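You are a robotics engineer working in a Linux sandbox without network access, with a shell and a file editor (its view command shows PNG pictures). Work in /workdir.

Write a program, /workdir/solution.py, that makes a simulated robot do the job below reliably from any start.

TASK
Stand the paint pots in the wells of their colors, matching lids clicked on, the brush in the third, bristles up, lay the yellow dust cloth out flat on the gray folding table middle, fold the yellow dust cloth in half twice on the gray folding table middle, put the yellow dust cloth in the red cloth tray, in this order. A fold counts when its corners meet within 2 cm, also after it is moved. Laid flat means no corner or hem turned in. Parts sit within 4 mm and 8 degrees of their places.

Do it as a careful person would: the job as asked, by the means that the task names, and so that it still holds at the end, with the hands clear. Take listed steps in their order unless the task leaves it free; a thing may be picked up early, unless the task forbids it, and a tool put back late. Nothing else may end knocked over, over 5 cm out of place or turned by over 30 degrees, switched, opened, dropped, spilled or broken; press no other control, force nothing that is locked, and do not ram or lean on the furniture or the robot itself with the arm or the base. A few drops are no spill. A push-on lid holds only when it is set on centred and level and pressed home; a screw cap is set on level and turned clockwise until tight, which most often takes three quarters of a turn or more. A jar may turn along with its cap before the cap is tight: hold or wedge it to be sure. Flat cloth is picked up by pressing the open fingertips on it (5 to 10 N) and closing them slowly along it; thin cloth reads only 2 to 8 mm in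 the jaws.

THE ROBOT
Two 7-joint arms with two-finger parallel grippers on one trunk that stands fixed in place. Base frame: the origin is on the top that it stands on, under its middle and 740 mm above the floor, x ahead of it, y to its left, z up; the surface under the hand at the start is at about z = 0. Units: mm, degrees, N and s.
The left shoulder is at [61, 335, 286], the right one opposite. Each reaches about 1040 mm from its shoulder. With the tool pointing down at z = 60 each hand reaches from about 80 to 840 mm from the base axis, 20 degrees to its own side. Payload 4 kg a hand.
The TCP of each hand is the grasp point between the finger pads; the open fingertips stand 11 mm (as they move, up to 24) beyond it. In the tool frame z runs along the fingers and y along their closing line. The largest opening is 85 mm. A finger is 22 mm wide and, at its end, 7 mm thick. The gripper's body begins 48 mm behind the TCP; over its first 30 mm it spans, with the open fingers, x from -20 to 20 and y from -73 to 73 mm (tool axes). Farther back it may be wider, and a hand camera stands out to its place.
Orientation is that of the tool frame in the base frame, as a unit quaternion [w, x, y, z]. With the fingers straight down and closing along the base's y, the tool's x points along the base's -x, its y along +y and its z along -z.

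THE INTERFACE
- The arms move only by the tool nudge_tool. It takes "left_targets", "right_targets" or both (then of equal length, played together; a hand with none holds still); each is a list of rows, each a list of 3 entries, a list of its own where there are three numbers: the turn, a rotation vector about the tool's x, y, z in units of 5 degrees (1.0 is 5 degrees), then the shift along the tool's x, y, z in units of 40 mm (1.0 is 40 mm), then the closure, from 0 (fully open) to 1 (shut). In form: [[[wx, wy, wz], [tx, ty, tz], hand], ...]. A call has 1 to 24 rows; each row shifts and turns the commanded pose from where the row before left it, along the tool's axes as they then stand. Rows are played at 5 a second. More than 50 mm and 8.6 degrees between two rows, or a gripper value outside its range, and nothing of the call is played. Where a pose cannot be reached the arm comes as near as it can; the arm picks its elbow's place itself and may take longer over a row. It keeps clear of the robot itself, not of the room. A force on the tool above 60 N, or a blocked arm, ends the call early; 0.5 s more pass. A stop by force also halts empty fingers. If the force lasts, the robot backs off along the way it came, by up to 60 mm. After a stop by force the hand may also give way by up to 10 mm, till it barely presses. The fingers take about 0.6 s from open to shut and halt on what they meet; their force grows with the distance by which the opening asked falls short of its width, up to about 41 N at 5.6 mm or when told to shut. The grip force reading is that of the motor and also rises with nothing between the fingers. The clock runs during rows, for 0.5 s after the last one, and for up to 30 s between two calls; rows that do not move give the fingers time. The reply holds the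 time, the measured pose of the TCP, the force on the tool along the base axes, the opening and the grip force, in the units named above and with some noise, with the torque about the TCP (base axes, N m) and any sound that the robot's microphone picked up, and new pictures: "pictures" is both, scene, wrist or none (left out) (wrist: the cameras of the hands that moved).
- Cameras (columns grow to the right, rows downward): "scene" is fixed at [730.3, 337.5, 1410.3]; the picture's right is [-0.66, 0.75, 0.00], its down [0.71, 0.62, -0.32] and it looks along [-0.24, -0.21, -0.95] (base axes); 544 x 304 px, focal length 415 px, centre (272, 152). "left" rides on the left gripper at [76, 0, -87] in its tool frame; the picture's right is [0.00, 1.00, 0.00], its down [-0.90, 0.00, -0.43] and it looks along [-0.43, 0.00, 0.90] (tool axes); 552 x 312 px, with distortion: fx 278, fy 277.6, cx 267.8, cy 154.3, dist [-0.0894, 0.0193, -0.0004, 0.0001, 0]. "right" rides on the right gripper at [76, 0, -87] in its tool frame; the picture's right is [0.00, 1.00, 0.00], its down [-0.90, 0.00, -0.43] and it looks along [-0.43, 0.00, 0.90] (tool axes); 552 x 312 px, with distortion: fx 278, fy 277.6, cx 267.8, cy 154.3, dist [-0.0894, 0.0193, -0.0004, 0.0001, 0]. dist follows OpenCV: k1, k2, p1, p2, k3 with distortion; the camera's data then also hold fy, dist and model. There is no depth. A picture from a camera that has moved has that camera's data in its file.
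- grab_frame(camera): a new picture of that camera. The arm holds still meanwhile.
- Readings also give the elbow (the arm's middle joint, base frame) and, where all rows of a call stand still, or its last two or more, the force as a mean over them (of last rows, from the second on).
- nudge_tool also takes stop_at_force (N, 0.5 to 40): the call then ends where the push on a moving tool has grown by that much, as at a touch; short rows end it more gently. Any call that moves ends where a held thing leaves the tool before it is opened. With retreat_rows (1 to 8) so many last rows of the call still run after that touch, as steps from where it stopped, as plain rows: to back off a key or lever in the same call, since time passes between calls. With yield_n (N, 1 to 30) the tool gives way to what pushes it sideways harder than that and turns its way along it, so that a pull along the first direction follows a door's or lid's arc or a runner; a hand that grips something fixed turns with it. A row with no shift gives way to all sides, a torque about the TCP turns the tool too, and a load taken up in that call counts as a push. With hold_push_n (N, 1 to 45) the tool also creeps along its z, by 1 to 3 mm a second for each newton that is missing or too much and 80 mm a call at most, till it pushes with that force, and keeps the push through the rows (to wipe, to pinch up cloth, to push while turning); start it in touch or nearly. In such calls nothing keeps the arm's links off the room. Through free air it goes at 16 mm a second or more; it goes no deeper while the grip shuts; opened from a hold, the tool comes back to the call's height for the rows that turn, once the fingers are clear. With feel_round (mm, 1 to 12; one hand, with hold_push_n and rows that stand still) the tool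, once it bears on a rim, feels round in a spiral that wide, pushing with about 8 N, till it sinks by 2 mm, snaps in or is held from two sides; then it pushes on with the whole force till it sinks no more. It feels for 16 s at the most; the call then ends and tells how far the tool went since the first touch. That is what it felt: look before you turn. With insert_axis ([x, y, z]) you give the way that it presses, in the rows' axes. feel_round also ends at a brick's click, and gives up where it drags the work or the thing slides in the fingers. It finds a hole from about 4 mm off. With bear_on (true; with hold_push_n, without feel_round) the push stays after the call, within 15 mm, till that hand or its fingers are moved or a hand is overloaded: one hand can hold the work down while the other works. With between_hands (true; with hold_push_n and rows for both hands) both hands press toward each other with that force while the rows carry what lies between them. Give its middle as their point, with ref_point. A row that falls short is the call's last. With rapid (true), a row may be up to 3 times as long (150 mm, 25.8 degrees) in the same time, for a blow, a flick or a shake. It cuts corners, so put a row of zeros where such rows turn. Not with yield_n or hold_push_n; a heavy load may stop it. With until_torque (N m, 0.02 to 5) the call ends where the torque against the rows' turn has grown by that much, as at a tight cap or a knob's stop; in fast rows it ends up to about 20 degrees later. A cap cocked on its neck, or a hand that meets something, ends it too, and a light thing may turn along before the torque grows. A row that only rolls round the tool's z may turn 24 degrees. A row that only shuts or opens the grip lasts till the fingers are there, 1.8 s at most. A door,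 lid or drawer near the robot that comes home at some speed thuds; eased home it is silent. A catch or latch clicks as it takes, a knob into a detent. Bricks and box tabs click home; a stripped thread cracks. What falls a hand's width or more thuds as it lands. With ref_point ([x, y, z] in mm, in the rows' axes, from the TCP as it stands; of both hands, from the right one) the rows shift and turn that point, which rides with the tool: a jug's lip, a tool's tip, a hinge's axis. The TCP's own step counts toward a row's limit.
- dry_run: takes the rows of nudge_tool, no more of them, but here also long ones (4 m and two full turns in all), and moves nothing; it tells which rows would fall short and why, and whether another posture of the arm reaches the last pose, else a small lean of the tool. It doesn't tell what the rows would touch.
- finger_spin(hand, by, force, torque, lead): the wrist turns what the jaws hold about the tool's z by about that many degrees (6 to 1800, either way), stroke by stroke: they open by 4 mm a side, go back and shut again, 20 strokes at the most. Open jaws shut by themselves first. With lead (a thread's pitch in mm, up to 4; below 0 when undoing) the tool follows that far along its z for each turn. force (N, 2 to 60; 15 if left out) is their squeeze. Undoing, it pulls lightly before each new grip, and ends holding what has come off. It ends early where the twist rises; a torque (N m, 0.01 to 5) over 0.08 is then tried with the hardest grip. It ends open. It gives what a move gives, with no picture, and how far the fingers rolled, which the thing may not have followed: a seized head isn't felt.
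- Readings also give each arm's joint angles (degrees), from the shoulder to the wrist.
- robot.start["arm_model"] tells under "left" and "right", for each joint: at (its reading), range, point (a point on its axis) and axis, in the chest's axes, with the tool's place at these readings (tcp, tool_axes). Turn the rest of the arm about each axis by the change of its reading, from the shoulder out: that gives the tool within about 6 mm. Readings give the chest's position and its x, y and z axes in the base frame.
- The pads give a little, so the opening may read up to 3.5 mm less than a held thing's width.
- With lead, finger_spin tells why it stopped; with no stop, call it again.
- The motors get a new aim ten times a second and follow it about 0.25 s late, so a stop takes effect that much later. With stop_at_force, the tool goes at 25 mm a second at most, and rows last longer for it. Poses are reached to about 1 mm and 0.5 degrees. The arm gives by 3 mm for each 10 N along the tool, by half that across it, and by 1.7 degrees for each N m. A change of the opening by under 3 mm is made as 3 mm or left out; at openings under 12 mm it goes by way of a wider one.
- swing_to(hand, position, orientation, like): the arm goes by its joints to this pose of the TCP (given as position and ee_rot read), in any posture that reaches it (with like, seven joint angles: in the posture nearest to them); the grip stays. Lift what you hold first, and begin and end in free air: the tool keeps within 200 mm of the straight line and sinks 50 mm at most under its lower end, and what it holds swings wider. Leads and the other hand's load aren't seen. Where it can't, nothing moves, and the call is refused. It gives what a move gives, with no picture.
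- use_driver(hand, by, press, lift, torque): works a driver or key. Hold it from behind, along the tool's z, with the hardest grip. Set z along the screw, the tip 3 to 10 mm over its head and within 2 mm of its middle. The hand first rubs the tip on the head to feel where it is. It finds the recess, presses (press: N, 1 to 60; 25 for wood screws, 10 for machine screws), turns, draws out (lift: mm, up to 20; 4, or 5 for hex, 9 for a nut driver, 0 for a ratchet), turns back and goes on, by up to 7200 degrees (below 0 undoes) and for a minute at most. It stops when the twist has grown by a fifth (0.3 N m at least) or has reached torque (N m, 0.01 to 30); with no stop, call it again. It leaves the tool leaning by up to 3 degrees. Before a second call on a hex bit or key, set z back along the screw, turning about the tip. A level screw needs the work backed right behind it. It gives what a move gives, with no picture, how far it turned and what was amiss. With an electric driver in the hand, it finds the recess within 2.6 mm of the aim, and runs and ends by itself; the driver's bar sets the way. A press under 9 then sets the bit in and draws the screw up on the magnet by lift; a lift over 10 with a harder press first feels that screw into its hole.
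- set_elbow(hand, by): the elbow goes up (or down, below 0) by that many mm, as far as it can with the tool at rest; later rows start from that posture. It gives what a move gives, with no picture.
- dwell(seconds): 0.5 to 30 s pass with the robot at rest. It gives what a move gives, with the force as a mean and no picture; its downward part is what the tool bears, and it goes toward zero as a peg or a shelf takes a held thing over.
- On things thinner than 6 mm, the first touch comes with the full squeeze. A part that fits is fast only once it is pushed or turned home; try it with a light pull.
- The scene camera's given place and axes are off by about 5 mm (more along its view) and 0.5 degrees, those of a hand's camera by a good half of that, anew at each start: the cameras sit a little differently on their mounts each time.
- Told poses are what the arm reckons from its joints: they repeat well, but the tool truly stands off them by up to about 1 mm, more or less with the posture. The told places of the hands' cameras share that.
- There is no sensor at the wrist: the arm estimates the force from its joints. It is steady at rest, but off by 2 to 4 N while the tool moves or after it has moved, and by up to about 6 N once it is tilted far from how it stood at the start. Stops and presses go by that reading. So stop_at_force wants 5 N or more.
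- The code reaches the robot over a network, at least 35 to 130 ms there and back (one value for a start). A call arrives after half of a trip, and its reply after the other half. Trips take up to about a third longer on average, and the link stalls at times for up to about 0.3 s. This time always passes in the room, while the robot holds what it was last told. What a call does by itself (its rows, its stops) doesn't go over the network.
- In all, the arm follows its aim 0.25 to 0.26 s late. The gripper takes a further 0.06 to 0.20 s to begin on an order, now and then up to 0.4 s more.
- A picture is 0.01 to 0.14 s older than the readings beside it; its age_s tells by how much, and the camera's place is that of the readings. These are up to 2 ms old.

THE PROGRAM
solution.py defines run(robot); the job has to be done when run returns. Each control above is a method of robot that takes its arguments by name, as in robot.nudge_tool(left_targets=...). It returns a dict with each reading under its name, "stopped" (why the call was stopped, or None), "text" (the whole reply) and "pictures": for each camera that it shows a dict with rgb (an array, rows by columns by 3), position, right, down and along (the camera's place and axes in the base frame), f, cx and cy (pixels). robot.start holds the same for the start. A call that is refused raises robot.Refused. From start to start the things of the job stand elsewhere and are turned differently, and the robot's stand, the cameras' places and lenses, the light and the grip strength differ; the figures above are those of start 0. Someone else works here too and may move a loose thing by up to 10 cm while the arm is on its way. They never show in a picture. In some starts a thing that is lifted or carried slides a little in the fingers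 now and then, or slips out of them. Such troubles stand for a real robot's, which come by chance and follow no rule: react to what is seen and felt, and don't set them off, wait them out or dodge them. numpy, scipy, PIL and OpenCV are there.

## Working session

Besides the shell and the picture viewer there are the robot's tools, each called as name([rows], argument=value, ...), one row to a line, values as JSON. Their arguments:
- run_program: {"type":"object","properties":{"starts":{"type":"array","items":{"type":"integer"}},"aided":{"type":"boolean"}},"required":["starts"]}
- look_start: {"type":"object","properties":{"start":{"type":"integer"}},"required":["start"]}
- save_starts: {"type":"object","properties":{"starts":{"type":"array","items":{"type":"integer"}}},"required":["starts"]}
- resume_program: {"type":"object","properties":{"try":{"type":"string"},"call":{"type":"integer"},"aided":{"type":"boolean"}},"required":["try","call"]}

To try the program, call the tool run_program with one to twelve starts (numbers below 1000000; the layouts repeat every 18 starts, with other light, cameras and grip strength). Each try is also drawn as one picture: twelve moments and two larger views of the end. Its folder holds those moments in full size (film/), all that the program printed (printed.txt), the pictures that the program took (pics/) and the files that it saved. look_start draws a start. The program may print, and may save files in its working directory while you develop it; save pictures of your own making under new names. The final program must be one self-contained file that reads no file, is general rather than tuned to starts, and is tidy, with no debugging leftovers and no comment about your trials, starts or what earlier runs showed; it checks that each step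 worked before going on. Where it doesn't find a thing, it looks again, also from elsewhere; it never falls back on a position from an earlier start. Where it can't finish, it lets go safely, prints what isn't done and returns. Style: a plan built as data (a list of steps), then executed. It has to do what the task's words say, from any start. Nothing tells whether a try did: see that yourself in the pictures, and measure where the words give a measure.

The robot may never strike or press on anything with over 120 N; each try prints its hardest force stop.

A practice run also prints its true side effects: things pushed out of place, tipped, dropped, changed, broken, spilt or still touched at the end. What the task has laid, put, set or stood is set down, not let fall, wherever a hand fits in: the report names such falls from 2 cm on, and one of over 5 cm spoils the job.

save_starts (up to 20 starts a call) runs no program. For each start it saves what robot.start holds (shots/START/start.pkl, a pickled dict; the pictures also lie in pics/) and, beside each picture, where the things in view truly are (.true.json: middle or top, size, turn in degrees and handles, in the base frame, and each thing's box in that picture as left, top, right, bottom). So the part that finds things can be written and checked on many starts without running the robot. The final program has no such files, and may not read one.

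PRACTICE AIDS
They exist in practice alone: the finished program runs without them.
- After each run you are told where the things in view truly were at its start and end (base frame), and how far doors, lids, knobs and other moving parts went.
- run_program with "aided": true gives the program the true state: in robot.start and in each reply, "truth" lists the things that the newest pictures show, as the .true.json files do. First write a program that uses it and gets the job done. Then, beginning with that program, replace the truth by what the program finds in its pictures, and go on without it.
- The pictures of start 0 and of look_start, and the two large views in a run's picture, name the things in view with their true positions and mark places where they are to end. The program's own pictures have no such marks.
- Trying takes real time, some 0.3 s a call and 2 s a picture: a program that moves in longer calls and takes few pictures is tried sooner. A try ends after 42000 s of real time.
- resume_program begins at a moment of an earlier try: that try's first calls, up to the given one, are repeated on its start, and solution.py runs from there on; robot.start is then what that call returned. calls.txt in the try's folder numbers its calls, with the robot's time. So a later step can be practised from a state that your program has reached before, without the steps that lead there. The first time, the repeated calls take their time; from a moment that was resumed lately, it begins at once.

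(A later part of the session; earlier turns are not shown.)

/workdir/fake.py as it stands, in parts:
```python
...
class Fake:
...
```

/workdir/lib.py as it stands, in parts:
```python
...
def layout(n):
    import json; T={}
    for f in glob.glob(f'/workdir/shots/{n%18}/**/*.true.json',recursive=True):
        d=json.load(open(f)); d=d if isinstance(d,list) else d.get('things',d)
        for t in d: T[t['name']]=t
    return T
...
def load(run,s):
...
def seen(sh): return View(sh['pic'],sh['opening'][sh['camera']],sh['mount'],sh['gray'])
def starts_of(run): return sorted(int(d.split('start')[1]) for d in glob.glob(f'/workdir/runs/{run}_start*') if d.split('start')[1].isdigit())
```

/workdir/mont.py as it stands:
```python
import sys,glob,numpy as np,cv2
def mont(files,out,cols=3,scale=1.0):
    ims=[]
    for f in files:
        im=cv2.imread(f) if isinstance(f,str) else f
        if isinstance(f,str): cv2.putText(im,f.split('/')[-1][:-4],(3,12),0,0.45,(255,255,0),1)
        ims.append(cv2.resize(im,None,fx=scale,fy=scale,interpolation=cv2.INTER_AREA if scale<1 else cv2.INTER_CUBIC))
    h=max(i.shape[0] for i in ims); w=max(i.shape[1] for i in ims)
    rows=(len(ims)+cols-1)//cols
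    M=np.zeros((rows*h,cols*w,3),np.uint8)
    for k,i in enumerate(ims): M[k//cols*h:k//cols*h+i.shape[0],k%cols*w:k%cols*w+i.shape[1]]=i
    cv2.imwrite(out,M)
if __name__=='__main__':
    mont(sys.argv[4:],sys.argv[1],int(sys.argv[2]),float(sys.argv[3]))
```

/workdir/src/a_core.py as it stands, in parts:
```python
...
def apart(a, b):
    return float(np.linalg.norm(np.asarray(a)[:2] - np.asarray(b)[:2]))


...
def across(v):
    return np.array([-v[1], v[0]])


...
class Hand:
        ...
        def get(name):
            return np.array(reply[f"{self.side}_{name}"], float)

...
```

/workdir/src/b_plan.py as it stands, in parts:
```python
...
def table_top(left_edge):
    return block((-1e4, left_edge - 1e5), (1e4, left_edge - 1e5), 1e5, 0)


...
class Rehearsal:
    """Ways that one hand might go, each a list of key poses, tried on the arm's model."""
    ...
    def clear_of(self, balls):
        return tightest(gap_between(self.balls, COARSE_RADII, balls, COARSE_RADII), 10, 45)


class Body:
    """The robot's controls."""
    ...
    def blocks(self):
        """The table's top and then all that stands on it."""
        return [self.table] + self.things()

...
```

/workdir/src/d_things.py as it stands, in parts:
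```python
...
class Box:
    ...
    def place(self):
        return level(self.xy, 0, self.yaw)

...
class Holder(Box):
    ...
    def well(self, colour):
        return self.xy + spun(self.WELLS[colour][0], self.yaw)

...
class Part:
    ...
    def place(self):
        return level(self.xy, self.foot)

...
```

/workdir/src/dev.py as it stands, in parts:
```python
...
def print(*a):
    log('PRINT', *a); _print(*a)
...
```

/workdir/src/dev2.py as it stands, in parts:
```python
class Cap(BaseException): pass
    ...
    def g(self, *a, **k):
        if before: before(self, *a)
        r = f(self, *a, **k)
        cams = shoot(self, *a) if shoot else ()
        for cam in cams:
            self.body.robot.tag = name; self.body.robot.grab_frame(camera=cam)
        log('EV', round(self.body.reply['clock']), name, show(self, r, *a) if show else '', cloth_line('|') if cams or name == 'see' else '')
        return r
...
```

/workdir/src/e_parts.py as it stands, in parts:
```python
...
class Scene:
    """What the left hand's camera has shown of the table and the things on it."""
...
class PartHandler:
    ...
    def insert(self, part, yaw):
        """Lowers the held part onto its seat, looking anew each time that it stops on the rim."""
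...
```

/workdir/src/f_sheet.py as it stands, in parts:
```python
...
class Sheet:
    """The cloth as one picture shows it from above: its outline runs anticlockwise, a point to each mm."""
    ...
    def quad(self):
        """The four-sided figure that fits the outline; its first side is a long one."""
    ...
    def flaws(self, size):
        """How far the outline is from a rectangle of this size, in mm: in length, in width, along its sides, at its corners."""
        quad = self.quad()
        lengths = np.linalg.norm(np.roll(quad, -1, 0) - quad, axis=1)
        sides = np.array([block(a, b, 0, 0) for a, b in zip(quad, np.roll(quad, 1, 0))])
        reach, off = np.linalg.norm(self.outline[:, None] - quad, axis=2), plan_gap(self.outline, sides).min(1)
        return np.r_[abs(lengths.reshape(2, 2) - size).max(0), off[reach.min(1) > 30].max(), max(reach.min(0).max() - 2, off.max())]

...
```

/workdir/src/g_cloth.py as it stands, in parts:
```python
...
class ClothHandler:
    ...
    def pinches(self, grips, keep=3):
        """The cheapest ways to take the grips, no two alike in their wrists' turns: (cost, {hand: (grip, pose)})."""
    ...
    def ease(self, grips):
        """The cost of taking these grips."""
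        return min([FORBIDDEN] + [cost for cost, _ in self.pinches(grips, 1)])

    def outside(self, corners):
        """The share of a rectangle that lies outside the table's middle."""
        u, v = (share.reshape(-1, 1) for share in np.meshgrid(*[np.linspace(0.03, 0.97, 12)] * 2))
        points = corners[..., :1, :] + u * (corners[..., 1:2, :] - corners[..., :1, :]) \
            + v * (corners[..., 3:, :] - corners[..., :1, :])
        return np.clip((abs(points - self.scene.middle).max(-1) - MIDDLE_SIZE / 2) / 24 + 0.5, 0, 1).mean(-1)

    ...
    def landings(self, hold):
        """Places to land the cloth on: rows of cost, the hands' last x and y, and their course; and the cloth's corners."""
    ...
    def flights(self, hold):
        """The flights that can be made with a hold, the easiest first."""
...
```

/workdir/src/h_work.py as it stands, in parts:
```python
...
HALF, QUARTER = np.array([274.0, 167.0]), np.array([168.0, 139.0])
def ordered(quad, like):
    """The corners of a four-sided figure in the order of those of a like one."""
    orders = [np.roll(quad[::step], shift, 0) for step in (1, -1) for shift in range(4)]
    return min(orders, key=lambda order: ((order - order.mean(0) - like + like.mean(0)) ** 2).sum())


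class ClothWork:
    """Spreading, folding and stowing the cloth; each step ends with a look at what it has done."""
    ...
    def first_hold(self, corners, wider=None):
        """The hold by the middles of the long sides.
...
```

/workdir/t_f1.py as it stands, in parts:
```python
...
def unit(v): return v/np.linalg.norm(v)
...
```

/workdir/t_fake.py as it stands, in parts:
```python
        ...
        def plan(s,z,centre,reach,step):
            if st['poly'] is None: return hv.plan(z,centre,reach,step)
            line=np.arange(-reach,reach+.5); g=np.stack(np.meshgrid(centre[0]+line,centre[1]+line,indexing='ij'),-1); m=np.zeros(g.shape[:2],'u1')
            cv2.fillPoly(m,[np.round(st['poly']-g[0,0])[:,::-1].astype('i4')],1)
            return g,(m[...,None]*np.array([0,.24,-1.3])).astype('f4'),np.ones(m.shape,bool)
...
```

```bash
cd /workdir; cat > off.py <<'E'
"""offline scene from a logged shot"""
import os,sys,time
os.environ['OMP_NUM_THREADS']='1'
import lib,numpy as np
from fake import Fake
def setup(run,s,n):
    M=vars(lib); lib.log=lambda *a:None
    S=lib.load(run,s); T={}
    for sh in S[:n+1]: T.update(sh['truth'])
    r=Fake(s,M); b=lib.Body(r); sc=lib.Scene(b); T0=lib.layout(s)
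    hc=np.array(T['pot holder']['centre'][:2]); sc.middle=np.array(T0['pot holder']['centre'][:2])-(400,34); b.table=lib.table_top(sc.middle[1]+450)
    sc.holder.xy=hc; sc.tray.xy=np.array(T['red cloth tray']['centre'][:2]); sc.tray.yaw=T['red cloth tray']['yaw']; sc.tray.find=lambda *a:True
    for p in sc.parts.values(): p.xy=sc.holder.well(p.colour); p.foot=47 if 'lid' in p.name else 5
    sc.heap=[]
    W=lib.ClothWork(sc); C=np.array(T['yellow dust cloth']['own_corners'])
    sheet=lib.Sheet(lib.seen(S[n]),C[:,:2].mean(0)); W.near=sheet.centre
    return W,sheet,C
E
cat > /tmp/a.py <<'E'
import sys; sys.path.insert(0,'/workdir')
from off import *
for s,n in ((55,41),(56,42),(56,49)):
    W,sheet,C=setup('026',s,n); H=W.handler; q=sheet.quad(); t=time.time()
    print(s,n,'middle',W.scene.middle,'tray',W.scene.tray.xy,'quad',q.round().tolist(),'outside',H.outside(q))
    hold=W.first_hold(q); P=H.pinches(hold.grips); print(' pinches',[round(c,1) for c,_ in P],[g.xy.round() for g in hold.grips])
    F=H.flights(hold); print(' flights',[(round(f.cost,1),f.course,f.shape.mean(0).round().tolist()) for f in F[:4]],time.time()-t)
    f=H.plan(hold); print(' plan',f and f.cost,time.time()-t)
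E
python3 /tmp/a.py
```

```text
55 41 middle [200. 100.] tray [490. -77.] quad [[37.0, 180.0], [271.0, -58.0], [464.0, 140.0], [227.0, 372.0]] outside 0.10918085665378054
 pinches [0.2, 0.7, 2.7] [array([164.,  71.]), array([336., 246.])]
 flights [(np.float64(3.6), np.float64(135.0), [280.0, 100.0]), (np.float64(4.9), np.float64(120.0), [200.0, 100.0]), (np.float64(10.8), np.float64(120.0), [200.0, 100.0])] 4.064947843551636
 plan 53.56608391630654 8.063740730285645
56 42 middle [150. 100.] tray [497. -89.] quad [[19.0, 125.0], [251.0, -114.0], [447.0, 83.0], [208.0, 316.0]] outside 0.10723490243285207
 pinches [0.3, 0.9, 1.0] [array([145.,  15.]), array([318., 189.])]
 flights [(np.float64(3.4), np.float64(135.0), [210.0, 160.0]), (np.float64(4.1), np.float64(135.0), [210.0, 130.0]), (np.float64(5.1), np.float64(135.0), [190.0, 130.0])] 4.1168529987335205
 plan 53.35408459598793 8.10818600654602
56 49 middle [150. 100.] tray [497. -89.] quad [[20.0, 128.0], [247.0, -114.0], [447.0, 79.0], [214.0, 317.0]] outside 0.11029123705222955
 pinches [0.3, 0.9, 0.9] [array([144.,  17.]), array([321., 189.])]
 flights [(np.float64(3.4), np.float64(45.0), [170.0, 100.0]), (np.float64(3.6), np.float64(45.0), [210.0, 100.0]), (np.float64(4.5), np.float64(45.0), [190.0, 70.0])] 4.017159938812256
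 plan 53.43352996913998 8.143790006637573
```

```bash
cd /workdir; cat > /tmp/a.py <<'E'
import sys; sys.path.insert(0,'/workdir')
from off import *
for s,n in ((55,41),(56,42)):
    W,sheet,C=setup('026',s,n); H=W.handler; q=sheet.quad(); t=time.time()
    hold=W.first_hold(q); F=H.flights(hold); print(s,len(F)); seen=[]
    for f in F:
        if all(abs(f.shape-o.shape).max()>45 for o in seen):
            seen.append(f); hs=hold.then(f); fl=H.flights(hs[0])
            print('  ',round(f.cost,1),f.course,f.shape.mean(0).round(),[round(H.ease(h.grips),1) for h in hs],[round(x.cost,1) for x in fl[:1]])
            if len(seen)>9: break
E
python3 /tmp/a.py
```

```text
55 3
   3.6 135.0 [280. 100.] [4.0, 100.0, 3.4] [np.float64(5.4)]
   4.9 120.0 [200. 100.] [100.0, 100.0, 100.0] []
56 3
   3.4 135.0 [210. 160.] [100.0, 100.0, 100.0] []
```

```bash
cd /workdir; cat > /tmp/a.py <<'E'
import sys; sys.path.insert(0,'/workdir')
from off import *
import collections
np.set_printoptions(precision=0)
for s,n in ((55,41),(56,42)):
    W,sheet,C=setup('026',s,n); H=W.handler; q=sheet.quad(); b=W.body
    hold=W.first_hold(q); print('rear',hold.rear,'C',C[:,:2].tolist())
    rows,shapes=H.landings(hold)
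    for cost,taken in H.pinches(hold.grips):
        print('pinch',round(cost,1),{h.side:p[1].round().tolist() for h,p in taken.items()})
        ways,turns=H.ways(hold,taken,rows[:,1:3],rows[:,3])
        T=[lib.Rehearsal(h,ways[h],b.blocks()) for h in b.hands]; gap=2*T[0].clear_of(T[1].balls); tot=T[0].cost+T[1].cost+gap
        for c in sorted(set(rows[:,3])):
            I=np.flatnonzero(rows[:,3]==c); i=I[np.argmin(tot[I])]
            if abs(turns[i])>76: continue
            print('   c',c,'turn',round(turns[i]),'land',round(rows[i,0],1),shapes[i].mean(0),'tot',round(tot[i],1),[f'{h}{k}{v[i]:.0f}' for h,t in zip('LR',T) for k,v in t.parts.items() if v[i]>3],f'gap{gap[i]:.0f}' if gap[i]>3 else '')
    break
E
python3 /tmp/a.py
```

```text
rear [ 5. -5.] C [[227.0, 376.0], [39.0, 180.0], [273.0, -56.0], [467.0, 143.0]]
pinch 0.2 {'right': [164.0, 71.0, 22.0, 45.0, 0.0, 0.0, 54.0], 'left': [336.0, 246.0, 22.0, 45.0, 0.0, 0.0, 54.0]}
   c -180.0 turn 45 land 0.4 [240. 160.] tot 473.6 ['Ljoints213'] gap261
   c -165.0 turn 60 land 0.1 [200.  70.] tot 891.1 ['Ljoints483', 'Ltrunk162'] gap245
   c -150.0 turn 75 land 0.1 [200.  70.] tot 816.1 ['Ljoints537', 'Ltrunk164', 'Rtrunk113'] 
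   c -120.0 turn -75 land 1.8 [280. 160.] tot 448.9 [] gap449
   c -105.0 turn -60 land 4.2 [280. 220.] tot 538.9 [] gap539
   c -90.0 turn -45 land 0.1 [240. 130.] tot 410.8 [] gap410
   c -75.0 turn -30 land 0.1 [240. 100.] tot 1.3 [] 
   c -60.0 turn -15 land 0.1 [220. 130.] tot 1.3 [] 
   c -45.0 turn 0 land 0.1 [240. 130.] tot 1.0 [] 
   c -30.0 turn 15 land 1.8 [300. 130.] tot 0.5 [] 
   c -15.0 turn 30 land 0.4 [280. 130.] tot 0.8 [] 
   c 0.0 turn 45 land 0.3 [200.  40.] tot 2.7 [] 
   c 15.0 turn 60 land 0.3 [260. 130.] tot 182.7 ['Lcolumn181'] 
   c 30.0 turn 75 land 0.1 [220.  70.] tot 248.5 ['Ljoints247'] 
   c 60.0 turn -75 land 1.8 [240.  40.] tot 253.4 [] gap252
   c 75.0 turn -60 land 1.7 [240.  40.] tot 334.5 [] gap333
   c 90.0 turn -45 land 6.7 [320. 190.] tot 514.0 [] gap513
   c 105.0 turn -30 land 0.6 [180. 190.] tot 693.3 ['Rtrunk111'] gap582
   c 120.0 turn -15 land 0.2 [200. 100.] tot 147.0 ['Rtrunk144'] 
   c 135.0 turn 0 land 1.2 [280. 100.] tot 103.3 ['Rtrunk101'] 
   c 150.0 turn 15 land 0.3 [260. 130.] tot 1.7 [] 
   c 165.0 turn 30 land 0.5 [200.  70.] tot 322.7 ['Ljoints209', 'Rtrunk112'] 
pinch 0.7 {'right': [164.0, 71.0, 22.0, 45.0, 0.0, 0.0, 54.0], 'left': [336.0, 246.0, 23.0, -135.0, -3.0, -3.0, 54.0]}
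   c -180.0 turn 45 land 0.0 [200. 100.] tot 279.0 [] gap277
   c -165.0 turn 60 land 0.1 [200.  70.] tot 553.4 ['Ltrunk172'] gap379
   c -150.0 turn 75 land 0.1 [160. 130.] tot 474.4 ['Ltrunk188'] gap284
   c -120.0 turn -75 land 1.8 [280. 160.] tot 609.3 ['Ljoints163'] gap446
   c -105.0 turn -60 land 1.5 [180. 100.] tot 538.4 ['Rtrunk121'] gap416
   c -90.0 turn -45 land 0.1 [240. 130.] tot 403.1 [] gap401
   c -75.0 turn -30 land 2.3 [280. 130.] tot 213.3 [] gap211
   c -60.0 turn -15 land 0.3 [240. 160.] tot 2.4 [] 
   c -45.0 turn 0 land 0.4 [260. 100.] tot 1.5 [] 
   c -30.0 turn 15 land 1.8 [300. 130.] tot 1.4 [] 
   c -15.0 turn 30 land 0.4 [280. 130.] tot 1.8 [] 
   c 0.0 turn 45 land 0.5 [260. 160.] tot 120.0 ['Lcolumn117'] 
   c 15.0 turn 60 land 0.1 [200.  70.] tot 226.7 [] gap225
   c 30.0 turn 75 land 0.1 [220.  70.] tot 222.2 [] gap221
   c 60.0 turn -75 land 1.8 [240.  40.] tot 413.8 ['Ljoints162'] gap251
   c 75.0 turn -60 land 1.7 [240.  40.] tot 467.1 ['Ljoints133'] gap333
   c 90.0 turn -45 land 1.8 [260. 100.] tot 711.4 ['Ljoints155'] gap556
   c 105.0 turn -30 land 0.0 [220. 100.] tot 810.6 ['Ljoints106'] gap704
   c 120.0 turn -15 land 0.2 [200. 100.] tot 148.0 ['Rtrunk144'] 
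   c 135.0 turn 0 land 1.2 [280. 100.] tot 103.6 ['Rtrunk101'] 
   c 150.0 turn 15 land 0.1 [220. 130.] tot 2.7 [] 
   c 165.0 turn 30 land 0.6 [240.  40.] tot 304.5 [] gap303
pinch 2.7 {'left': [164.0, 71.0, 23.0, 45.0, 7.0, 7.0, 54.0], 'right': [336.0, 246.0, 22.0, 45.0, 0.0, 0.0, 54.0]}
   c -180.0 turn 45 land 0.1 [240. 130.] tot 1042.3 ['Ljoints147', 'Rtrunk203'] gap692
   c -165.0 turn 60 land 1.7 [180. 160.] tot 1312.1 ['Ljoints182', 'Rtrunk391'] gap738
   c -150.0 turn 75 land 1.6 [160. 160.] tot 1348.0 ['Ljoints229', 'Rtrunk458'] gap660
   c -120.0 turn -75 land 0.7 [240.  40.] tot 322.0 [] gap320
   c -105.0 turn -60 land 0.6 [260. 100.] tot 322.2 [] gap320
   c -90.0 turn -45 land 0.6 [240.  70.] tot 321.9 [] gap320
   c -75.0 turn -30 land 0.1 [240. 100.] tot 321.3 [] gap320
   c -60.0 turn -15 land 0.2 [240.  70.] tot 320.7 [] gap320
   c -45.0 turn 0 land 0.1 [240. 130.] tot 320.6 [] gap320
   c -30.0 turn 15 land 0.1 [240. 100.] tot 320.4 [] gap320
   c -15.0 turn 30 land 0.1 [220.  70.] tot 528.6 [] gap528
   c 0.0 turn 45 land 0.1 [240. 130.] tot 709.3 [] gap708
   c 15.0 turn 60 land 0.3 [260. 130.] tot 803.4 ['Ljoints114'] gap689
   c 30.0 turn 75 land 0.0 [220. 100.] tot 815.9 ['Ljoints167'] gap649
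   c 60.0 turn -75 land 0.2 [240. 130.] tot 321.0 [] gap320
   c 75.0 turn -60 land 4.4 [300. 190.] tot 320.9 [] gap320
   c 90.0 turn -45 land 6.7 [320. 190.] tot 321.0 [] gap320
   c 105.0 turn -30 land 0.3 [200. 130.] tot 422.2 ['Ljoints102'] gap320
   c 120.0 turn -15 land 0.3 [240. 160.] tot 423.9 [] gap422
   c 135.0 turn 0 land 0.4 [260.  70.] tot 626.5 [] gap626
   c 150.0 turn 15 land 1.8 [300. 130.] tot 628.5 [] gap627
   c 165.0 turn 30 land 0.3 [260.  70.] tot 659.3 [] gap657
```

```bash
cd /workdir; for s in 55 73 75 76 88 74 71; do echo == $s; grep "^EV\|^PRINT" runs/026_start$s/log.txt | grep -v "EV taut\|glide \[" | sed -n '/PRINT \(fold\|press\)/,$p' | sed -E 's/ top [0-9]+//; s/ cost [0-9]+ at .* \|/ |/' | awk '/ pinch /{sub(/ \|.*/,"")} {print}' | cut -c1-130; done
```

```text
== 55
PRINT fold the cloth in half again: the second fold is not true
EV 561 see [164,122,179,167] w2 c19 | n61 open 0.28 z [1,4,2,3] SPREAD 36 T[0, 1] OB,IT,OT-IB [[26,-8],[16,-16],[29,-21]]
EV 591 pinch [3.  7.8] lr o40 1@48 0@125 span 191
EV left the tool hang<glide<g
EV 642 see [281,124,258,108] w11 c15 | n66 open 0.34 z [1,1,1,1] 03:37 12:51
EV 662 pinch [3.3 3. ] lr o40 3@40 2@18 span 225
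EV 699 see [259,160,263,159] w16 c21 | n70 open 0.47 z [2,1,1,1] 03:87 12:78 01:256 23:142 02:197 13:215
EV 719 pinch [3.  3.3] rl o40 0@34 1@34 span 225
EV 758 see [328,273,325,272] w8 c8 | n75 open 0.99 z [1,1,1,1] 03:329 12:330 01:268 23:267
EV CAP
== 73
PRINT fold the cloth in half again: the second fold is not true
EV 526 see [171,155,169,134] w3 c14 | n57 open 0.28 z [1,1,3,5] SPREAD 38 T[2, 3] OB,IT,OT-IB [[35,-16],[15,-11],[16,-18]]
EV 540 pinch [4.4] r o35 3@82 span 0
EV 586 see [214,143,160,160] w36 c45 | n60 open 0.29 z [1,3,1,2] 03:69 12:33
EV 605 pinch [2.7 3.7] rl o40 1@17 3@42 span 243
EV 633 see [265,158,204,125] w51 c62 | n64 open 0.34 z [1,1,1,2] 01:49
EV 669 pinch [2.4 7.1] lr o40 1@36 3@66 span 161
EV 706 see [347,489,68,270] w73 c73 | n68 open 0.57 z [1,1,30,2] 03:217 12:300 01:270 23:166 02:375 13:184
EV 742 pinch [4.8 2.7] lr o40 0@32 1@35 span 225
EV 779 see [328,275,329,267] w4 c5 | n73 open 0.98 z [1,1,2,3] 03:333 12:336 01:260 23:274
EV CAP
== 75
PRINT fold the cloth in half again: the second fold is not true
EV 565 see [173,141,164,153] w2 c12 | n67 open 0.28 z [1,2,5,7] SPREAD 20 T[2, 3] OB,IT,OT-IB [[8,-5],[-11,-9],[6,-5]]
EV 579 pinch [1.9] r o35 2@90 span 0
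EV 608 see [312,178,356,138] w27 c38 | n70 open 0.55 z [1,1,3,1] 03:223 12:257 01:133 23:105 02:126 13:356
EV 631 pinch [2.4 2.4] lr o40 0@57 1@31 span 191
PRINT lay the cloth out flat: the way is barred: stopped in row 5 (right hand): the arm was blocked (forearm on the other arm); th
EV 676 see [234,167,283,194] w15 c15 | n75 open 0.51 z [1,1,1,1] 03:143 12:296 01:130 23:157 02:242 13:256
EV 692 pinch [2.4 2.7] rl o40 1@35 2@33 span 243
EV 732 see [327,270,297,210] w35 c35 | n80 open 0.85 z [1,2,1,1] 03:310 12:290 01:269 23:274
EV 752 pinch [2.7 2.7] rl o40 0@34 1@34 span 243
EV 786 see [294,265,333,278] w6 c11 | n85 open 0.94 z [1,2,1,1] 03:294 12:338 01:276 23:277
EV CAP
== 76
PRINT fold the cloth in half again: the second fold is not true
EV 635 see [170,152,162,133] w1 c13 | n65 open 0.27 z [1,3,4,4] SPREAD 29 T[0, 1] OB,IT,OT-IB [[4,-5],[-9,12],[12,-8]]
EV 665 pinch [2.6] r o35 0@90 span 0
EV 692 see [335,155,322,198] w26 c29 | n68 open 0.61 z [1,1,1,1] 03:337 12:240 01:211 23:170 02:400 13:274
EV 712 pinch [2.9 2.9] lr o40 3@34 0@34 span 286
EV 742 see [332,270,329,266] w7 c7 | n72 open 0.99 z [1,1,1,1] 03:330 12:330 01:275 23:274
EV 786 smooth_corners  
EV 796 see [332,268,331,269] w5 c5 | n73 open 1.0 z [1,1,1,1] 03:333 12:331 01:274 23:275
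EV CAP
== 88
PRINT fold the cloth in half again: the second fold is not true
EV 567 see [166,143,177,155] w10 c23 | n67 open 0.29 z [3,4,1,3] SPREAD 46 T[0, 1] OB,IT,OT-IB [[27,-24],[24,-6],[29,-36]]
EV 581 pinch [5.6] r o35 3@90 span 0
EV 610 see [343,121,330,114] w24 c37 | n70 open 0.43 z [1,1,2,10] 23:57
EV 628 pinch [2.8 2.8] rl o40 0@64 2@70 span 243
EV 663 see [328,89,315,266] w20 c22 | n75 open 0.59 z [1,11,1,10] 03:325 12:215 01:187 23:186 02:365 13:139
EV 688 pinch [2.  2.4] lr o40 3@27 0@32 span 304
EV 735 see [333,269,330,259] w6 c10 | n81 open 0.97 z [1,1,6,10] 03:327 12:325 01:270 23:268
EV 772 smooth_corners  
EV 790 see [332,269,331,263] w6 c8 | n84 open 0.98 z [1,1,3,10] 03:325 12:330 01:273 23:270
EV CAP
== 74
PRINT press the crease: the first fold is not true
EV 425 see [283,167,276,164] w2 c4 | n48 open 0.53 z [1,1,3,3] 03:7 12:10
EV 440 pinch [2.] r o35 1@134 span 0
EV 489 see [297,142,341,198] w24 c28 | n51 open 0.57 z [1,1,1,1] 23:16
EV 521 pinch [2.3 2. ] rl o40 2@67 3@116 span 191
EV 559 see [319,166,289,203] w19 c22 | n56 open 0.62 z [1,1,1,1] 03:223 12:322 01:175 23:91 02:300 13:287
EV 580 pinch [2.3 0.8] rl o40 2@33 3@75 span 243
EV 586 put_back  
EV 595 see [312,178,296,206] w14 c14 | n59 open 0.65 z [1,1,1,1] 03:236 12:317 01:172 23:87 02:292 13:307
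EV 610 pinch [2.3 2. ] lr o40 2@32 3@74 span 243
EV 655 see [333,202,321,230] w23 c23 | n63 open 0.77 z [10,1,1,1] 03:261 12:332 01:251 23:135 02:384 13:289
EV 689 pinch [1.6 2.3] lr o40 0@30 1@33 span 243
EV 754 see [332,273,328,274] w1 c4 | n69 open 1.0 z [1,1,1,1] 03:330 12:337 01:274 23:273
EV 797 smooth_corners  
EV CAP
== 71
PRINT fold the cloth in half again: the first fold is not true
EV 507 see [270,163,271,172] w5 c5 | n61 open 0.51 z [2,1,1,1] 03:12 12:7
EV 521 pinch [0.8] r o35 0@133 span 0
EV 526 put_back  
EV 537 see [276,165,263,168] w4 c11 | n63 open 0.5 z [1,1,1,1] 03:20 12:12
EV 551 pinch [2.] r o38 1@139 span 0
EV 582 see [279,108,238,190] w16 c26 | n66 open 0.41 z [3,1,15,7] 23:61
EV 604 pinch [3.9 3.1] lr o40 1@30 2@36 span 235
EV 640 see [269,260,240,193] w23 c23 | n70 open 0.63 z [2,1,1,1] 03:184 12:239 01:142 23:253 02:241 13:310
EV 660 pinch [2.8 3.6] lr o40 3@34 0@73 span 243
EV 711 see [321,275,267,250] w12 c24 | n74 open 0.83 z [1,1,2,1] 03:198 12:296 01:201 23:269
EV 729 pinch [2.5 2.5] rl o40 2@33 3@33 span 243
EV left the tool set_down<lay<spread
EV 769 see [327,277,329,271] w5 c20 | n79 open 0.99 z [1,1,1,1] 03:334 12:311 01:250 23:274
EV CAP
```

```bash
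cd /workdir; cat > t_h.py <<'E'
import sys,glob,pickle
from lib import *
out=[]
for run in sys.argv[1:]:
  for s in starts_of(run):
    try: S=load(run,s)
    except Exception: continue
    prev=None
    for sh in S:
        c=sh['truth'].get('yellow dust cloth')
        if not c or sh['camera']!='left' or not ('see' in sh['tag'] or 'look' in sh['tag']): continue
        C=np.array(c['own_corners'])
        if not (max(np.linalg.norm(C[0]-C[3]),np.linalg.norm(C[1]-C[2]))<30 and np.linalg.norm(C[0]-C[1])>240 and c['top_z']<24 and c['lies_open']>.48): continue
        v=seen(sh)
        if not 300<v.place[2]<420: continue
        try: sheet=Sheet(v,np.array(c['centre'][:2]))
        except Exception: continue
        if not sheet.whole: continue
        U=unit((C[1]-C[0]+C[2]-C[3])[:2]); W=across(U); W*=np.sign((C[:,:2].mean(0)-np.array(c['centre'][:2]))@W)
        m=C[:,:2].mean(0); like=np.array([m-U*137,m-U*137-W*167,m+U*137-W*167,m+U*137]); q=ordered(sheet.quad(),like)
        a,b=(C[3]-C[0])[:2],(C[2]-C[1])[:2]; f=sheet.flaws(HALF)
        out.append(dict(run=run,s=s,n=sh['n'],top=c['top_z'],skew=(a+b)@U/2,a=(a@U,a@W),b=(b@U,b@W),q=q,C=C,f=f,t01=C[:2,2].sum()>C[2:,2].sum()))
pickle.dump(out,open('halves.pk','wb'))
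for o in sorted(out,key=lambda o:max(np.hypot(*o['a']),np.hypot(*o['b']))):
    q=o['q']; print(f"{o['run']} {o['s']:3} n{o['n']:3} top{o['top']:3.0f} {'01' if o['t01'] else '23'} skew{o['skew']:5.1f} a({o['a'][0]:5.1f},{o['a'][1]:5.1f}) b({o['b'][0]:5.1f},{o['b'][1]:5.1f}) | open {apart(q[0],q[3]):.1f} crease {apart(q[1],q[2]):.1f} sides {apart(q[0],q[1]):.1f} {apart(q[2],q[3]):.1f} w{o['f'][2]:.1f} c{o['f'][3]:.1f}")
E
python3 t_h.py 022 023 024 025 026 | awk 'NR%2==1' | head -75
```

```text
024  27 n 27 top  7 01 skew -1.0 a( -1.0, -1.7) b( -1.0, -1.7) | open 279.0 crease 274.5 sides 165.5 166.8 w0.9 c2.9
024  30 n 17 top 14 01 skew  0.5 a( -1.5, -1.7) b(  2.4,  1.4) | open 276.3 crease 274.6 sides 168.3 170.3 w1.3 c4.6
022  53 n 47 top 15 01 skew  1.3 a(  0.2,  1.0) b(  2.4,  1.4) | open 272.3 crease 274.8 sides 167.8 171.3 w1.5 c5.5
026  71 n 56 top  6 01 skew -0.6 a(  0.7, -2.7) b( -1.9, -1.2) | open 278.6 crease 276.1 sides 166.8 166.6 w1.3 c2.0
026  71 n 55 top  7 01 skew -0.4 a(  0.7, -2.7) b( -1.5, -2.6) | open 278.5 crease 275.7 sides 167.0 166.7 w1.8 c2.5
022  48 n 65 top  8 01 skew -1.1 a( -0.5, -1.9) b( -1.7, -2.6) | open 274.7 crease 277.1 sides 165.0 166.8 w1.1 c2.0
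024  35 n 17 top 14 01 skew -0.1 a( -2.7, -2.4) b(  2.4,  1.4) | open 276.7 crease 273.2 sides 168.2 170.1 w2.0 c5.0
023  46 n 18 top  5 01 skew  0.2 a( -2.7, -2.4) b(  3.2,  0.2) | open 275.6 crease 274.9 sides 165.1 166.8 w1.5 c4.2
024  48 n 17 top 14 01 skew  1.4 a( -1.2, -0.7) b(  4.1, -0.1) | open 276.5 crease 274.0 sides 167.6 170.5 w1.1 c4.8
023  42 n 27 top 14 01 skew  1.5 a( -1.0, -2.0) b(  4.0, -1.0) | open 273.7 crease 276.6 sides 167.9 170.9 w1.8 c4.2
025  57 n 64 top 12 01 skew  1.9 a(  0.9,  0.5) b(  2.9, -3.0) | open 277.7 crease 276.8 sides 164.4 170.6 w1.3 c3.6
022  64 n 42 top 14 01 skew -0.1 a( -3.7, -2.2) b(  3.4,  1.2) | open 275.6 crease 273.8 sides 168.4 170.1 w1.7 c4.2
022  46 n 42 top  6 01 skew -0.1 a( -3.7, -2.1) b(  3.4,  1.2) | open 275.7 crease 273.4 sides 164.9 166.7 w1.9 c4.6
024  46 n 17 top 13 01 skew  0.8 a( -2.7, -2.4) b(  4.4,  0.9) | open 275.9 crease 273.2 sides 168.9 170.2 w1.6 c4.7
024  28 n 18 top  6 01 skew  1.9 a( -0.5, -1.9) b(  4.4,  0.9) | open 276.2 crease 275.7 sides 165.7 167.1 w1.5 c3.9
024  48 n 18 top  7 01 skew  2.2 a( -0.3, -1.0) b(  4.6,  1.9) | open 275.7 crease 274.3 sides 164.8 166.7 w1.0 c2.6
025  77 n 67 top  7 01 skew -2.1 a(  0.4, -1.4) b( -4.6, -2.0) | open 278.6 crease 277.1 sides 166.1 167.4 w1.4 c1.5
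025  77 n 71 top 16 01 skew  3.0 a(  4.1,  1.0) b(  1.8, -4.7) | open 264.0 crease 276.0 sides 163.5 168.4 w2.8 c4.6
022  20 n 44 top 10 01 skew  1.8 a( -1.2, -0.7) b(  4.9, -1.2) | open 274.1 crease 274.2 sides 162.0 169.6 w1.5 c5.3
022  45 n 47 top  7 01 skew  0.8 a( -3.2, -1.6) b(  4.9, -1.6) | open 275.8 crease 274.8 sides 166.6 166.6 w1.4 c3.1
025  54 n 70 top 10 01 skew  0.6 a(  4.6, -2.8) b( -3.4,  1.2) | open 273.2 crease 273.3 sides 165.0 164.6 w3.2 c3.2
022  19 n 43 top  6 01 skew  3.2 a(  1.0, -0.3) b(  5.3,  0.7) | open 277.0 crease 275.9 sides 164.7 166.0 w1.5 c4.7
025  65 n 53 top  8 23 skew  4.0 a(  2.6,  4.3) b(  5.3, -0.9) | open 281.1 crease 276.6 sides 167.5 165.0 w2.8 c3.8
026  55 n 53 top 11 01 skew  3.9 a(  2.2,  0.5) b(  5.6,  1.7) | open 278.1 crease 275.5 sides 165.5 167.9 w2.2 c3.5
025  65 n 59 top 13 23 skew -2.4 a( -2.2,  0.2) b( -2.7,  5.2) | open 274.8 crease 273.0 sides 163.0 170.7 w4.4 c4.4
023  36 n 30 top  9 01 skew  3.4 a(  1.0, -0.2) b(  5.8, -1.5) | open 277.8 crease 275.1 sides 165.7 170.3 w0.9 c4.1
022  53 n 73 top 14 01 skew  2.0 a( -1.5, -1.7) b(  5.5, -2.5) | open 274.6 crease 277.2 sides 170.8 168.5 w1.5 c3.2
025  57 n 68 top  9 01 skew -4.4 a( -4.7, -1.9) b( -4.1,  4.5) | open 275.9 crease 272.9 sides 166.3 164.7 w1.3 c3.9
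022  35 n 43 top 17 01 skew  3.3 a(  1.2, -3.4) b(  5.3, -3.4) | open 278.4 crease 275.0 sides 167.3 171.0 w1.8 c7.3
026  75 n 58 top  9 23 skew  5.0 a(  4.3,  1.4) b(  5.7,  2.8) | open 279.6 crease 276.2 sides 167.4 164.4 w1.3 c3.1
025  54 n 67 top 13 01 skew  1.0 a(  5.9, -3.1) b( -3.9,  2.1) | open 267.8 crease 274.0 sides 164.4 164.4 w2.5 c2.6
024  32 n 25 top 16 01 skew  5.2 a(  3.4, -2.9) b(  7.0, -0.8) | open 278.6 crease 276.2 sides 167.5 170.7 w1.8 c7.0
025  54 n 63 top 13 01 skew -3.4 a( -4.2, -6.3) b( -2.5,  2.0) | open 270.4 crease 273.1 sides 165.7 164.8 w1.3 c2.3
025  54 n 60 top  8 01 skew  3.9 a(  7.7, -1.2) b(  0.2, -2.2) | open 280.7 crease 275.2 sides 166.1 166.7 w1.1 c2.4
025  70 n 72 top 16 23 skew  6.0 a(  4.3,  1.4) b(  7.8,  0.6) | open 282.2 crease 275.7 sides 171.8 163.4 w1.7 c5.9
025  62 n 69 top 10 23 skew  6.7 a(  7.8,  2.1) b(  5.7, -4.2) | open 282.7 crease 277.8 sides 166.5 163.9 w3.1 c4.1
025  65 n 52 top 16 23 skew  5.0 a(  3.2,  7.4) b(  6.8,  1.8) | open 282.7 crease 276.7 sides 171.1 167.3 w1.6 c6.1
026  73 n 48 top 14 23 skew  4.9 a(  2.1,  3.6) b(  7.7,  3.7) | open 280.0 crease 273.6 sides 167.7 166.3 w1.4 c3.4
025  69 n 55 top 10 23 skew  7.3 a(  6.1,  3.4) b(  8.6, -0.9) | open 281.1 crease 277.2 sides 166.6 164.1 w0.9 c3.5
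025  62 n 73 top 16 23 skew  2.1 a(  9.2,  0.8) b( -5.0,  0.6) | open 274.7 crease 273.9 sides 165.9 164.9 w1.0 c2.5
022  19 n 65 top 13 01 skew  8.0 a(  8.2, -0.0) b(  7.7, -6.1) | open 281.8 crease 275.0 sides 166.1 171.5 w1.2 c5.5
025  81 n 47 top  7 23 skew  2.4 a(  0.9,  4.0) b(  3.8,  9.1) | open 276.2 crease 277.3 sides 165.1 168.7 w2.6 c2.9
022  38 n 44 top 19 01 skew  7.4 a(  5.3,  0.8) b(  9.5, -3.3) | open 280.8 crease 276.6 sides 168.7 169.2 w1.9 c7.3
025  77 n 74 top 15 01 skew  6.5 a(  5.3,  2.5) b(  7.8, -6.3) | open 277.8 crease 275.4 sides 165.5 168.3 w1.8 c4.9
025  69 n 54 top 19 23 skew  8.1 a(  6.0,  5.7) b( 10.3,  0.1) | open 283.6 crease 276.8 sides 170.2 165.5 w1.5 c5.9
025  58 n 55 top 10 23 skew  7.8 a(  9.2,  4.9) b(  6.4,  2.1) | open 282.2 crease 276.8 sides 168.7 164.9 w1.1 c6.3
024  20 n 21 top 14 01 skew  6.0 a(  2.9, -0.7) b(  9.1, -5.2) | open 279.2 crease 273.4 sides 164.3 171.9 w1.8 c9.2
025  81 n 46 top 16 23 skew  2.3 a(  0.9,  5.0) b(  3.8, 10.1) | open 276.8 crease 276.8 sides 168.4 170.2 w1.0 c3.4
026  68 n 48 top 14 23 skew  9.2 a(  8.5,  8.5) b(  9.9, -1.4) | open 282.9 crease 277.7 sides 171.8 163.9 w1.0 c6.1
026  68 n 47 top 16 23 skew  8.8 a(  7.8,  9.2) b(  9.9, -1.4) | open 283.7 crease 276.0 sides 171.5 166.5 w0.9 c6.7
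026  71 n 59 top 16 01 skew -7.3 a( -7.9, -9.5) b( -6.7,  2.1) | open 270.2 crease 272.2 sides 172.5 163.5 w5.0 c5.4
026  56 n 65 top 13 01 skew  1.1 a(  3.8, -3.3) b( -1.6,-12.9) | open 276.0 crease 278.0 sides 166.9 171.9 w1.4 c3.3
025  81 n 53 top 11 23 skew -6.5 a(-13.7, -7.5) b(  0.8,  6.0) | open 272.1 crease 275.7 sides 164.6 166.2 w3.9 c4.7
026  56 n 64 top 17 01 skew  1.9 a(  5.2, -5.1) b( -1.5,-17.4) | open 278.8 crease 276.3 sides 170.1 169.0 w1.3 c5.0
025  65 n 62 top 18 23 skew -8.9 a(  0.5,  0.8) b(-18.4, 13.9) | open 272.4 crease 273.1 sides 164.4 169.0 w3.7 c10.2
025  78 n 66 top 10 23 skew 16.0 a( 10.5,  3.9) b( 21.6, 11.3) | open 283.7 crease 277.1 sides 166.8 165.9 w1.0 c5.3
025  67 n 74 top 11 23 skew  9.4 a(  0.0, 10.3) b( 18.7, 17.0) | open 275.4 crease 279.0 sides 165.8 163.3 w1.7 c2.5
026  88 n 59 top  8 01 skew 11.2 a( 17.6,-19.3) b(  4.8, -1.3) | open 278.4 crease 274.0 sides 165.8 169.3 w1.4 c5.5
023  49 n 32 top 13 01 skew 11.4 a( 18.0,-21.9) b(  4.8, -3.2) | open 281.0 crease 270.0 sides 169.2 164.4 w2.3 c4.7
```

```bash
cd /workdir; n=$(grep -n "forearm on the other" runs/026_start75/log.txt | head -1 | cut -d: -f1); sed -n "$((n-22)),$((n+4))p" runs/026_start75/log.txt | cut -c1-230 | grep -v SHOT; grep -n -i "brush" runs/026_start72/log.txt | cut -c1-200 | head; cat runs/026_start72/printed.txt | head -20
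```

```text
EV 631 pinch [2.4 2.4] lr o40 0@57 1@31 span 191 cost 5 at [250  20] c-90 | n72 open 0.48 top 46 z [2,8,3,1] 03:192 12:232 01:152 23:113 02:98 13:340
[634.0] play_out<_outed<hang rows 12 real 27  
     l 203.7 -12.3 362.6 -82.1 0.4 -0.2 2.4 | err 1.1 -2.6 -0.4 -0.7 | F 5.4 -4.9 -0.2 | T -0.03 0.09 -0.04 | q 51 9 -19 87 3 84 12
     r 304.7 -102.7 363.5 -37.6 -0.1 0.3 2.4 | err -0.5 2.2 0.5 0.3 | F -4.8 4.6 -1.3 | T 0.06 -0.03 -0.00 | q 54 3 12 94 -1 84 -79
[635.6] hang<glide<g rows 8 real 15 {'stop_at_force': 12} stopped in row 5 (left hand): the force on the tool changed by as much as was asked; the commanded pose now li
     l 202.9 -11.0 362.7 -81.8 0.2 -0.5 2.4 | err 13.2 -13.2 -0.3 -0.4 | F 3.3 -4.8 -1.4 | T 0.04 -0.02 -0.03 | q 51 8 -19 88 3 84 12
     r 303.8 -102.1 363.8 -37.6 -0.6 0.6 2.4 | err -14.2 14.7 0.8 0.3 | F -3.4 4.0 -0.2 | T -0.00 -0.12 0.13 | q 54 3 12 93 -1 84 -79
[637.0] play_out<_outed<hang rows 4 real 13  
     l 206.4 -13.5 362.4 -81.1 -0.3 0.5 2.4 | err -0.8 0.5 -0.6 0.4 | F -0.3 -3.6 -1.0 | T 0.33 -0.22 -0.08 | q 51 10 -19 86 3 85 11
     r 301.6 -101.7 362.8 -38.4 0.6 -0.4 2.4 | err 1.0 -1.1 -0.2 -0.6 | F -1.1 1.4 -0.2 | T -0.01 -0.06 -0.00 | q 54 2 11 94 0 84 -82
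[638.4] play_out<_outed<hang rows 4 real 12  
     l 205.4 -12.2 363.0 -81.1 -0.3 0.5 2.4 | err -0.3 0.4 0.0 0.4 | F 2.0 -4.1 -1.9 | T 0.17 -0.14 -0.04 | q 51 9 -19 86 3 85 11
     r 302.1 -102.1 362.9 -38.4 0.6 -0.4 2.4 | err 0.1 -0.1 -0.1 -0.6 | F -2.8 2.7 -0.8 | T 0.06 -0.01 0.03 | q 54 2 11 94 0 84 -82
EV taut 131 4.1
[642.6] play_out<_outed<glide rows 18 real 41  
     l 181.7 229.2 337.1 -4.4 0.4 12.6 2.4 | err -2.6 -6.2 1.4 -4.4 | F 2.4 -24.7 -9.1 | T 2.44 0.35 2.12 | q 40 -14 -10 114 6 90 -46
     r 312.1 238.5 334.2 -1.6 -0.4 5.0 2.4 | err -3.6 3.0 -1.5 -1.6 | F -5.2 23.9 8.1 | T -2.31 -0.48 1.15 | q 64 43 -1 38 -2 95 -67
[647.0] play_out<_outed<glide rows 19 real 47  
     l 210.9 -85.5 69.2 3.8 1.4 -26.2 2.4 | err 26.0 -8.5 19.3 3.8 | F 2.2 -5.6 -1.0 | T 0.58 -0.09 0.49 | q 45 34 -24 130 -20 -6 -46
     r 336.7 -64.9 35.8 -0.1 -0.6 -26.5 2.4 | err 20.7 11.1 -13.4 -0.1 | F -1.5 5.8 3.0 | T -0.77 -0.80 0.15 | q 60 48 8 98 11 58 -62
EV 647 glide [2.4, 2.4] | n73 open 0.45 top 65 z [5,8,1,1] 03:145 12:261 01:142 23:151 02:242 13:245
[648.6] play_out<_outed<set_down rows 9 real 15  stopped in row 5 (right hand): the arm was blocked (forearm on the other arm); the commanded pose is now the m
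     l 191.5 -81.4 52.5 -1.9 0.2 -23.4 2.4 | err 7.2 2.6 23.1 -1.9 | F 10.2 4.3 -1.3 | T -0.35 -0.18 0.09 | q 51 35 -20 130 -20 -6 -43
     r 322.2 -79.2 27.1 -2.6 -0.8 -29.7 2.4 | err 6.5 4.8 -2.3 -2.6 | F -3.1 -6.6 3.0 | T 0.68 -0.55 0.00 | q 62 49 9 99 11 58 -66
     TEXT ['the left forearm leant on something, up to 133 N', 'hardest press of base, trunk or arm so far: 120 N']
PRINT lay the cloth out flat: the way is barred: stopped in row 5 (right hand): the arm was blocked (forearm on the other arm); the commanded pose is now the measured one
247:PRINT brush: the brush slipped from the fingers
307:PRINT brush: the brush was not found
367:PRINT brush: the brush was not found
427:PRINT brush: the brush was not found
488:PRINT brush: the brush was not found
493:PRINT stand the brush in the third well: all tries failed
cream pot: the cream pot slipped from the fingers
green pot: the green pot slipped from the fingers
brush: the brush slipped from the fingers
brush: the brush was not found
brush: the brush was not found
brush: the brush was not found
brush: the brush was not found
stand the brush in the third well: all tries failed
CAP
```

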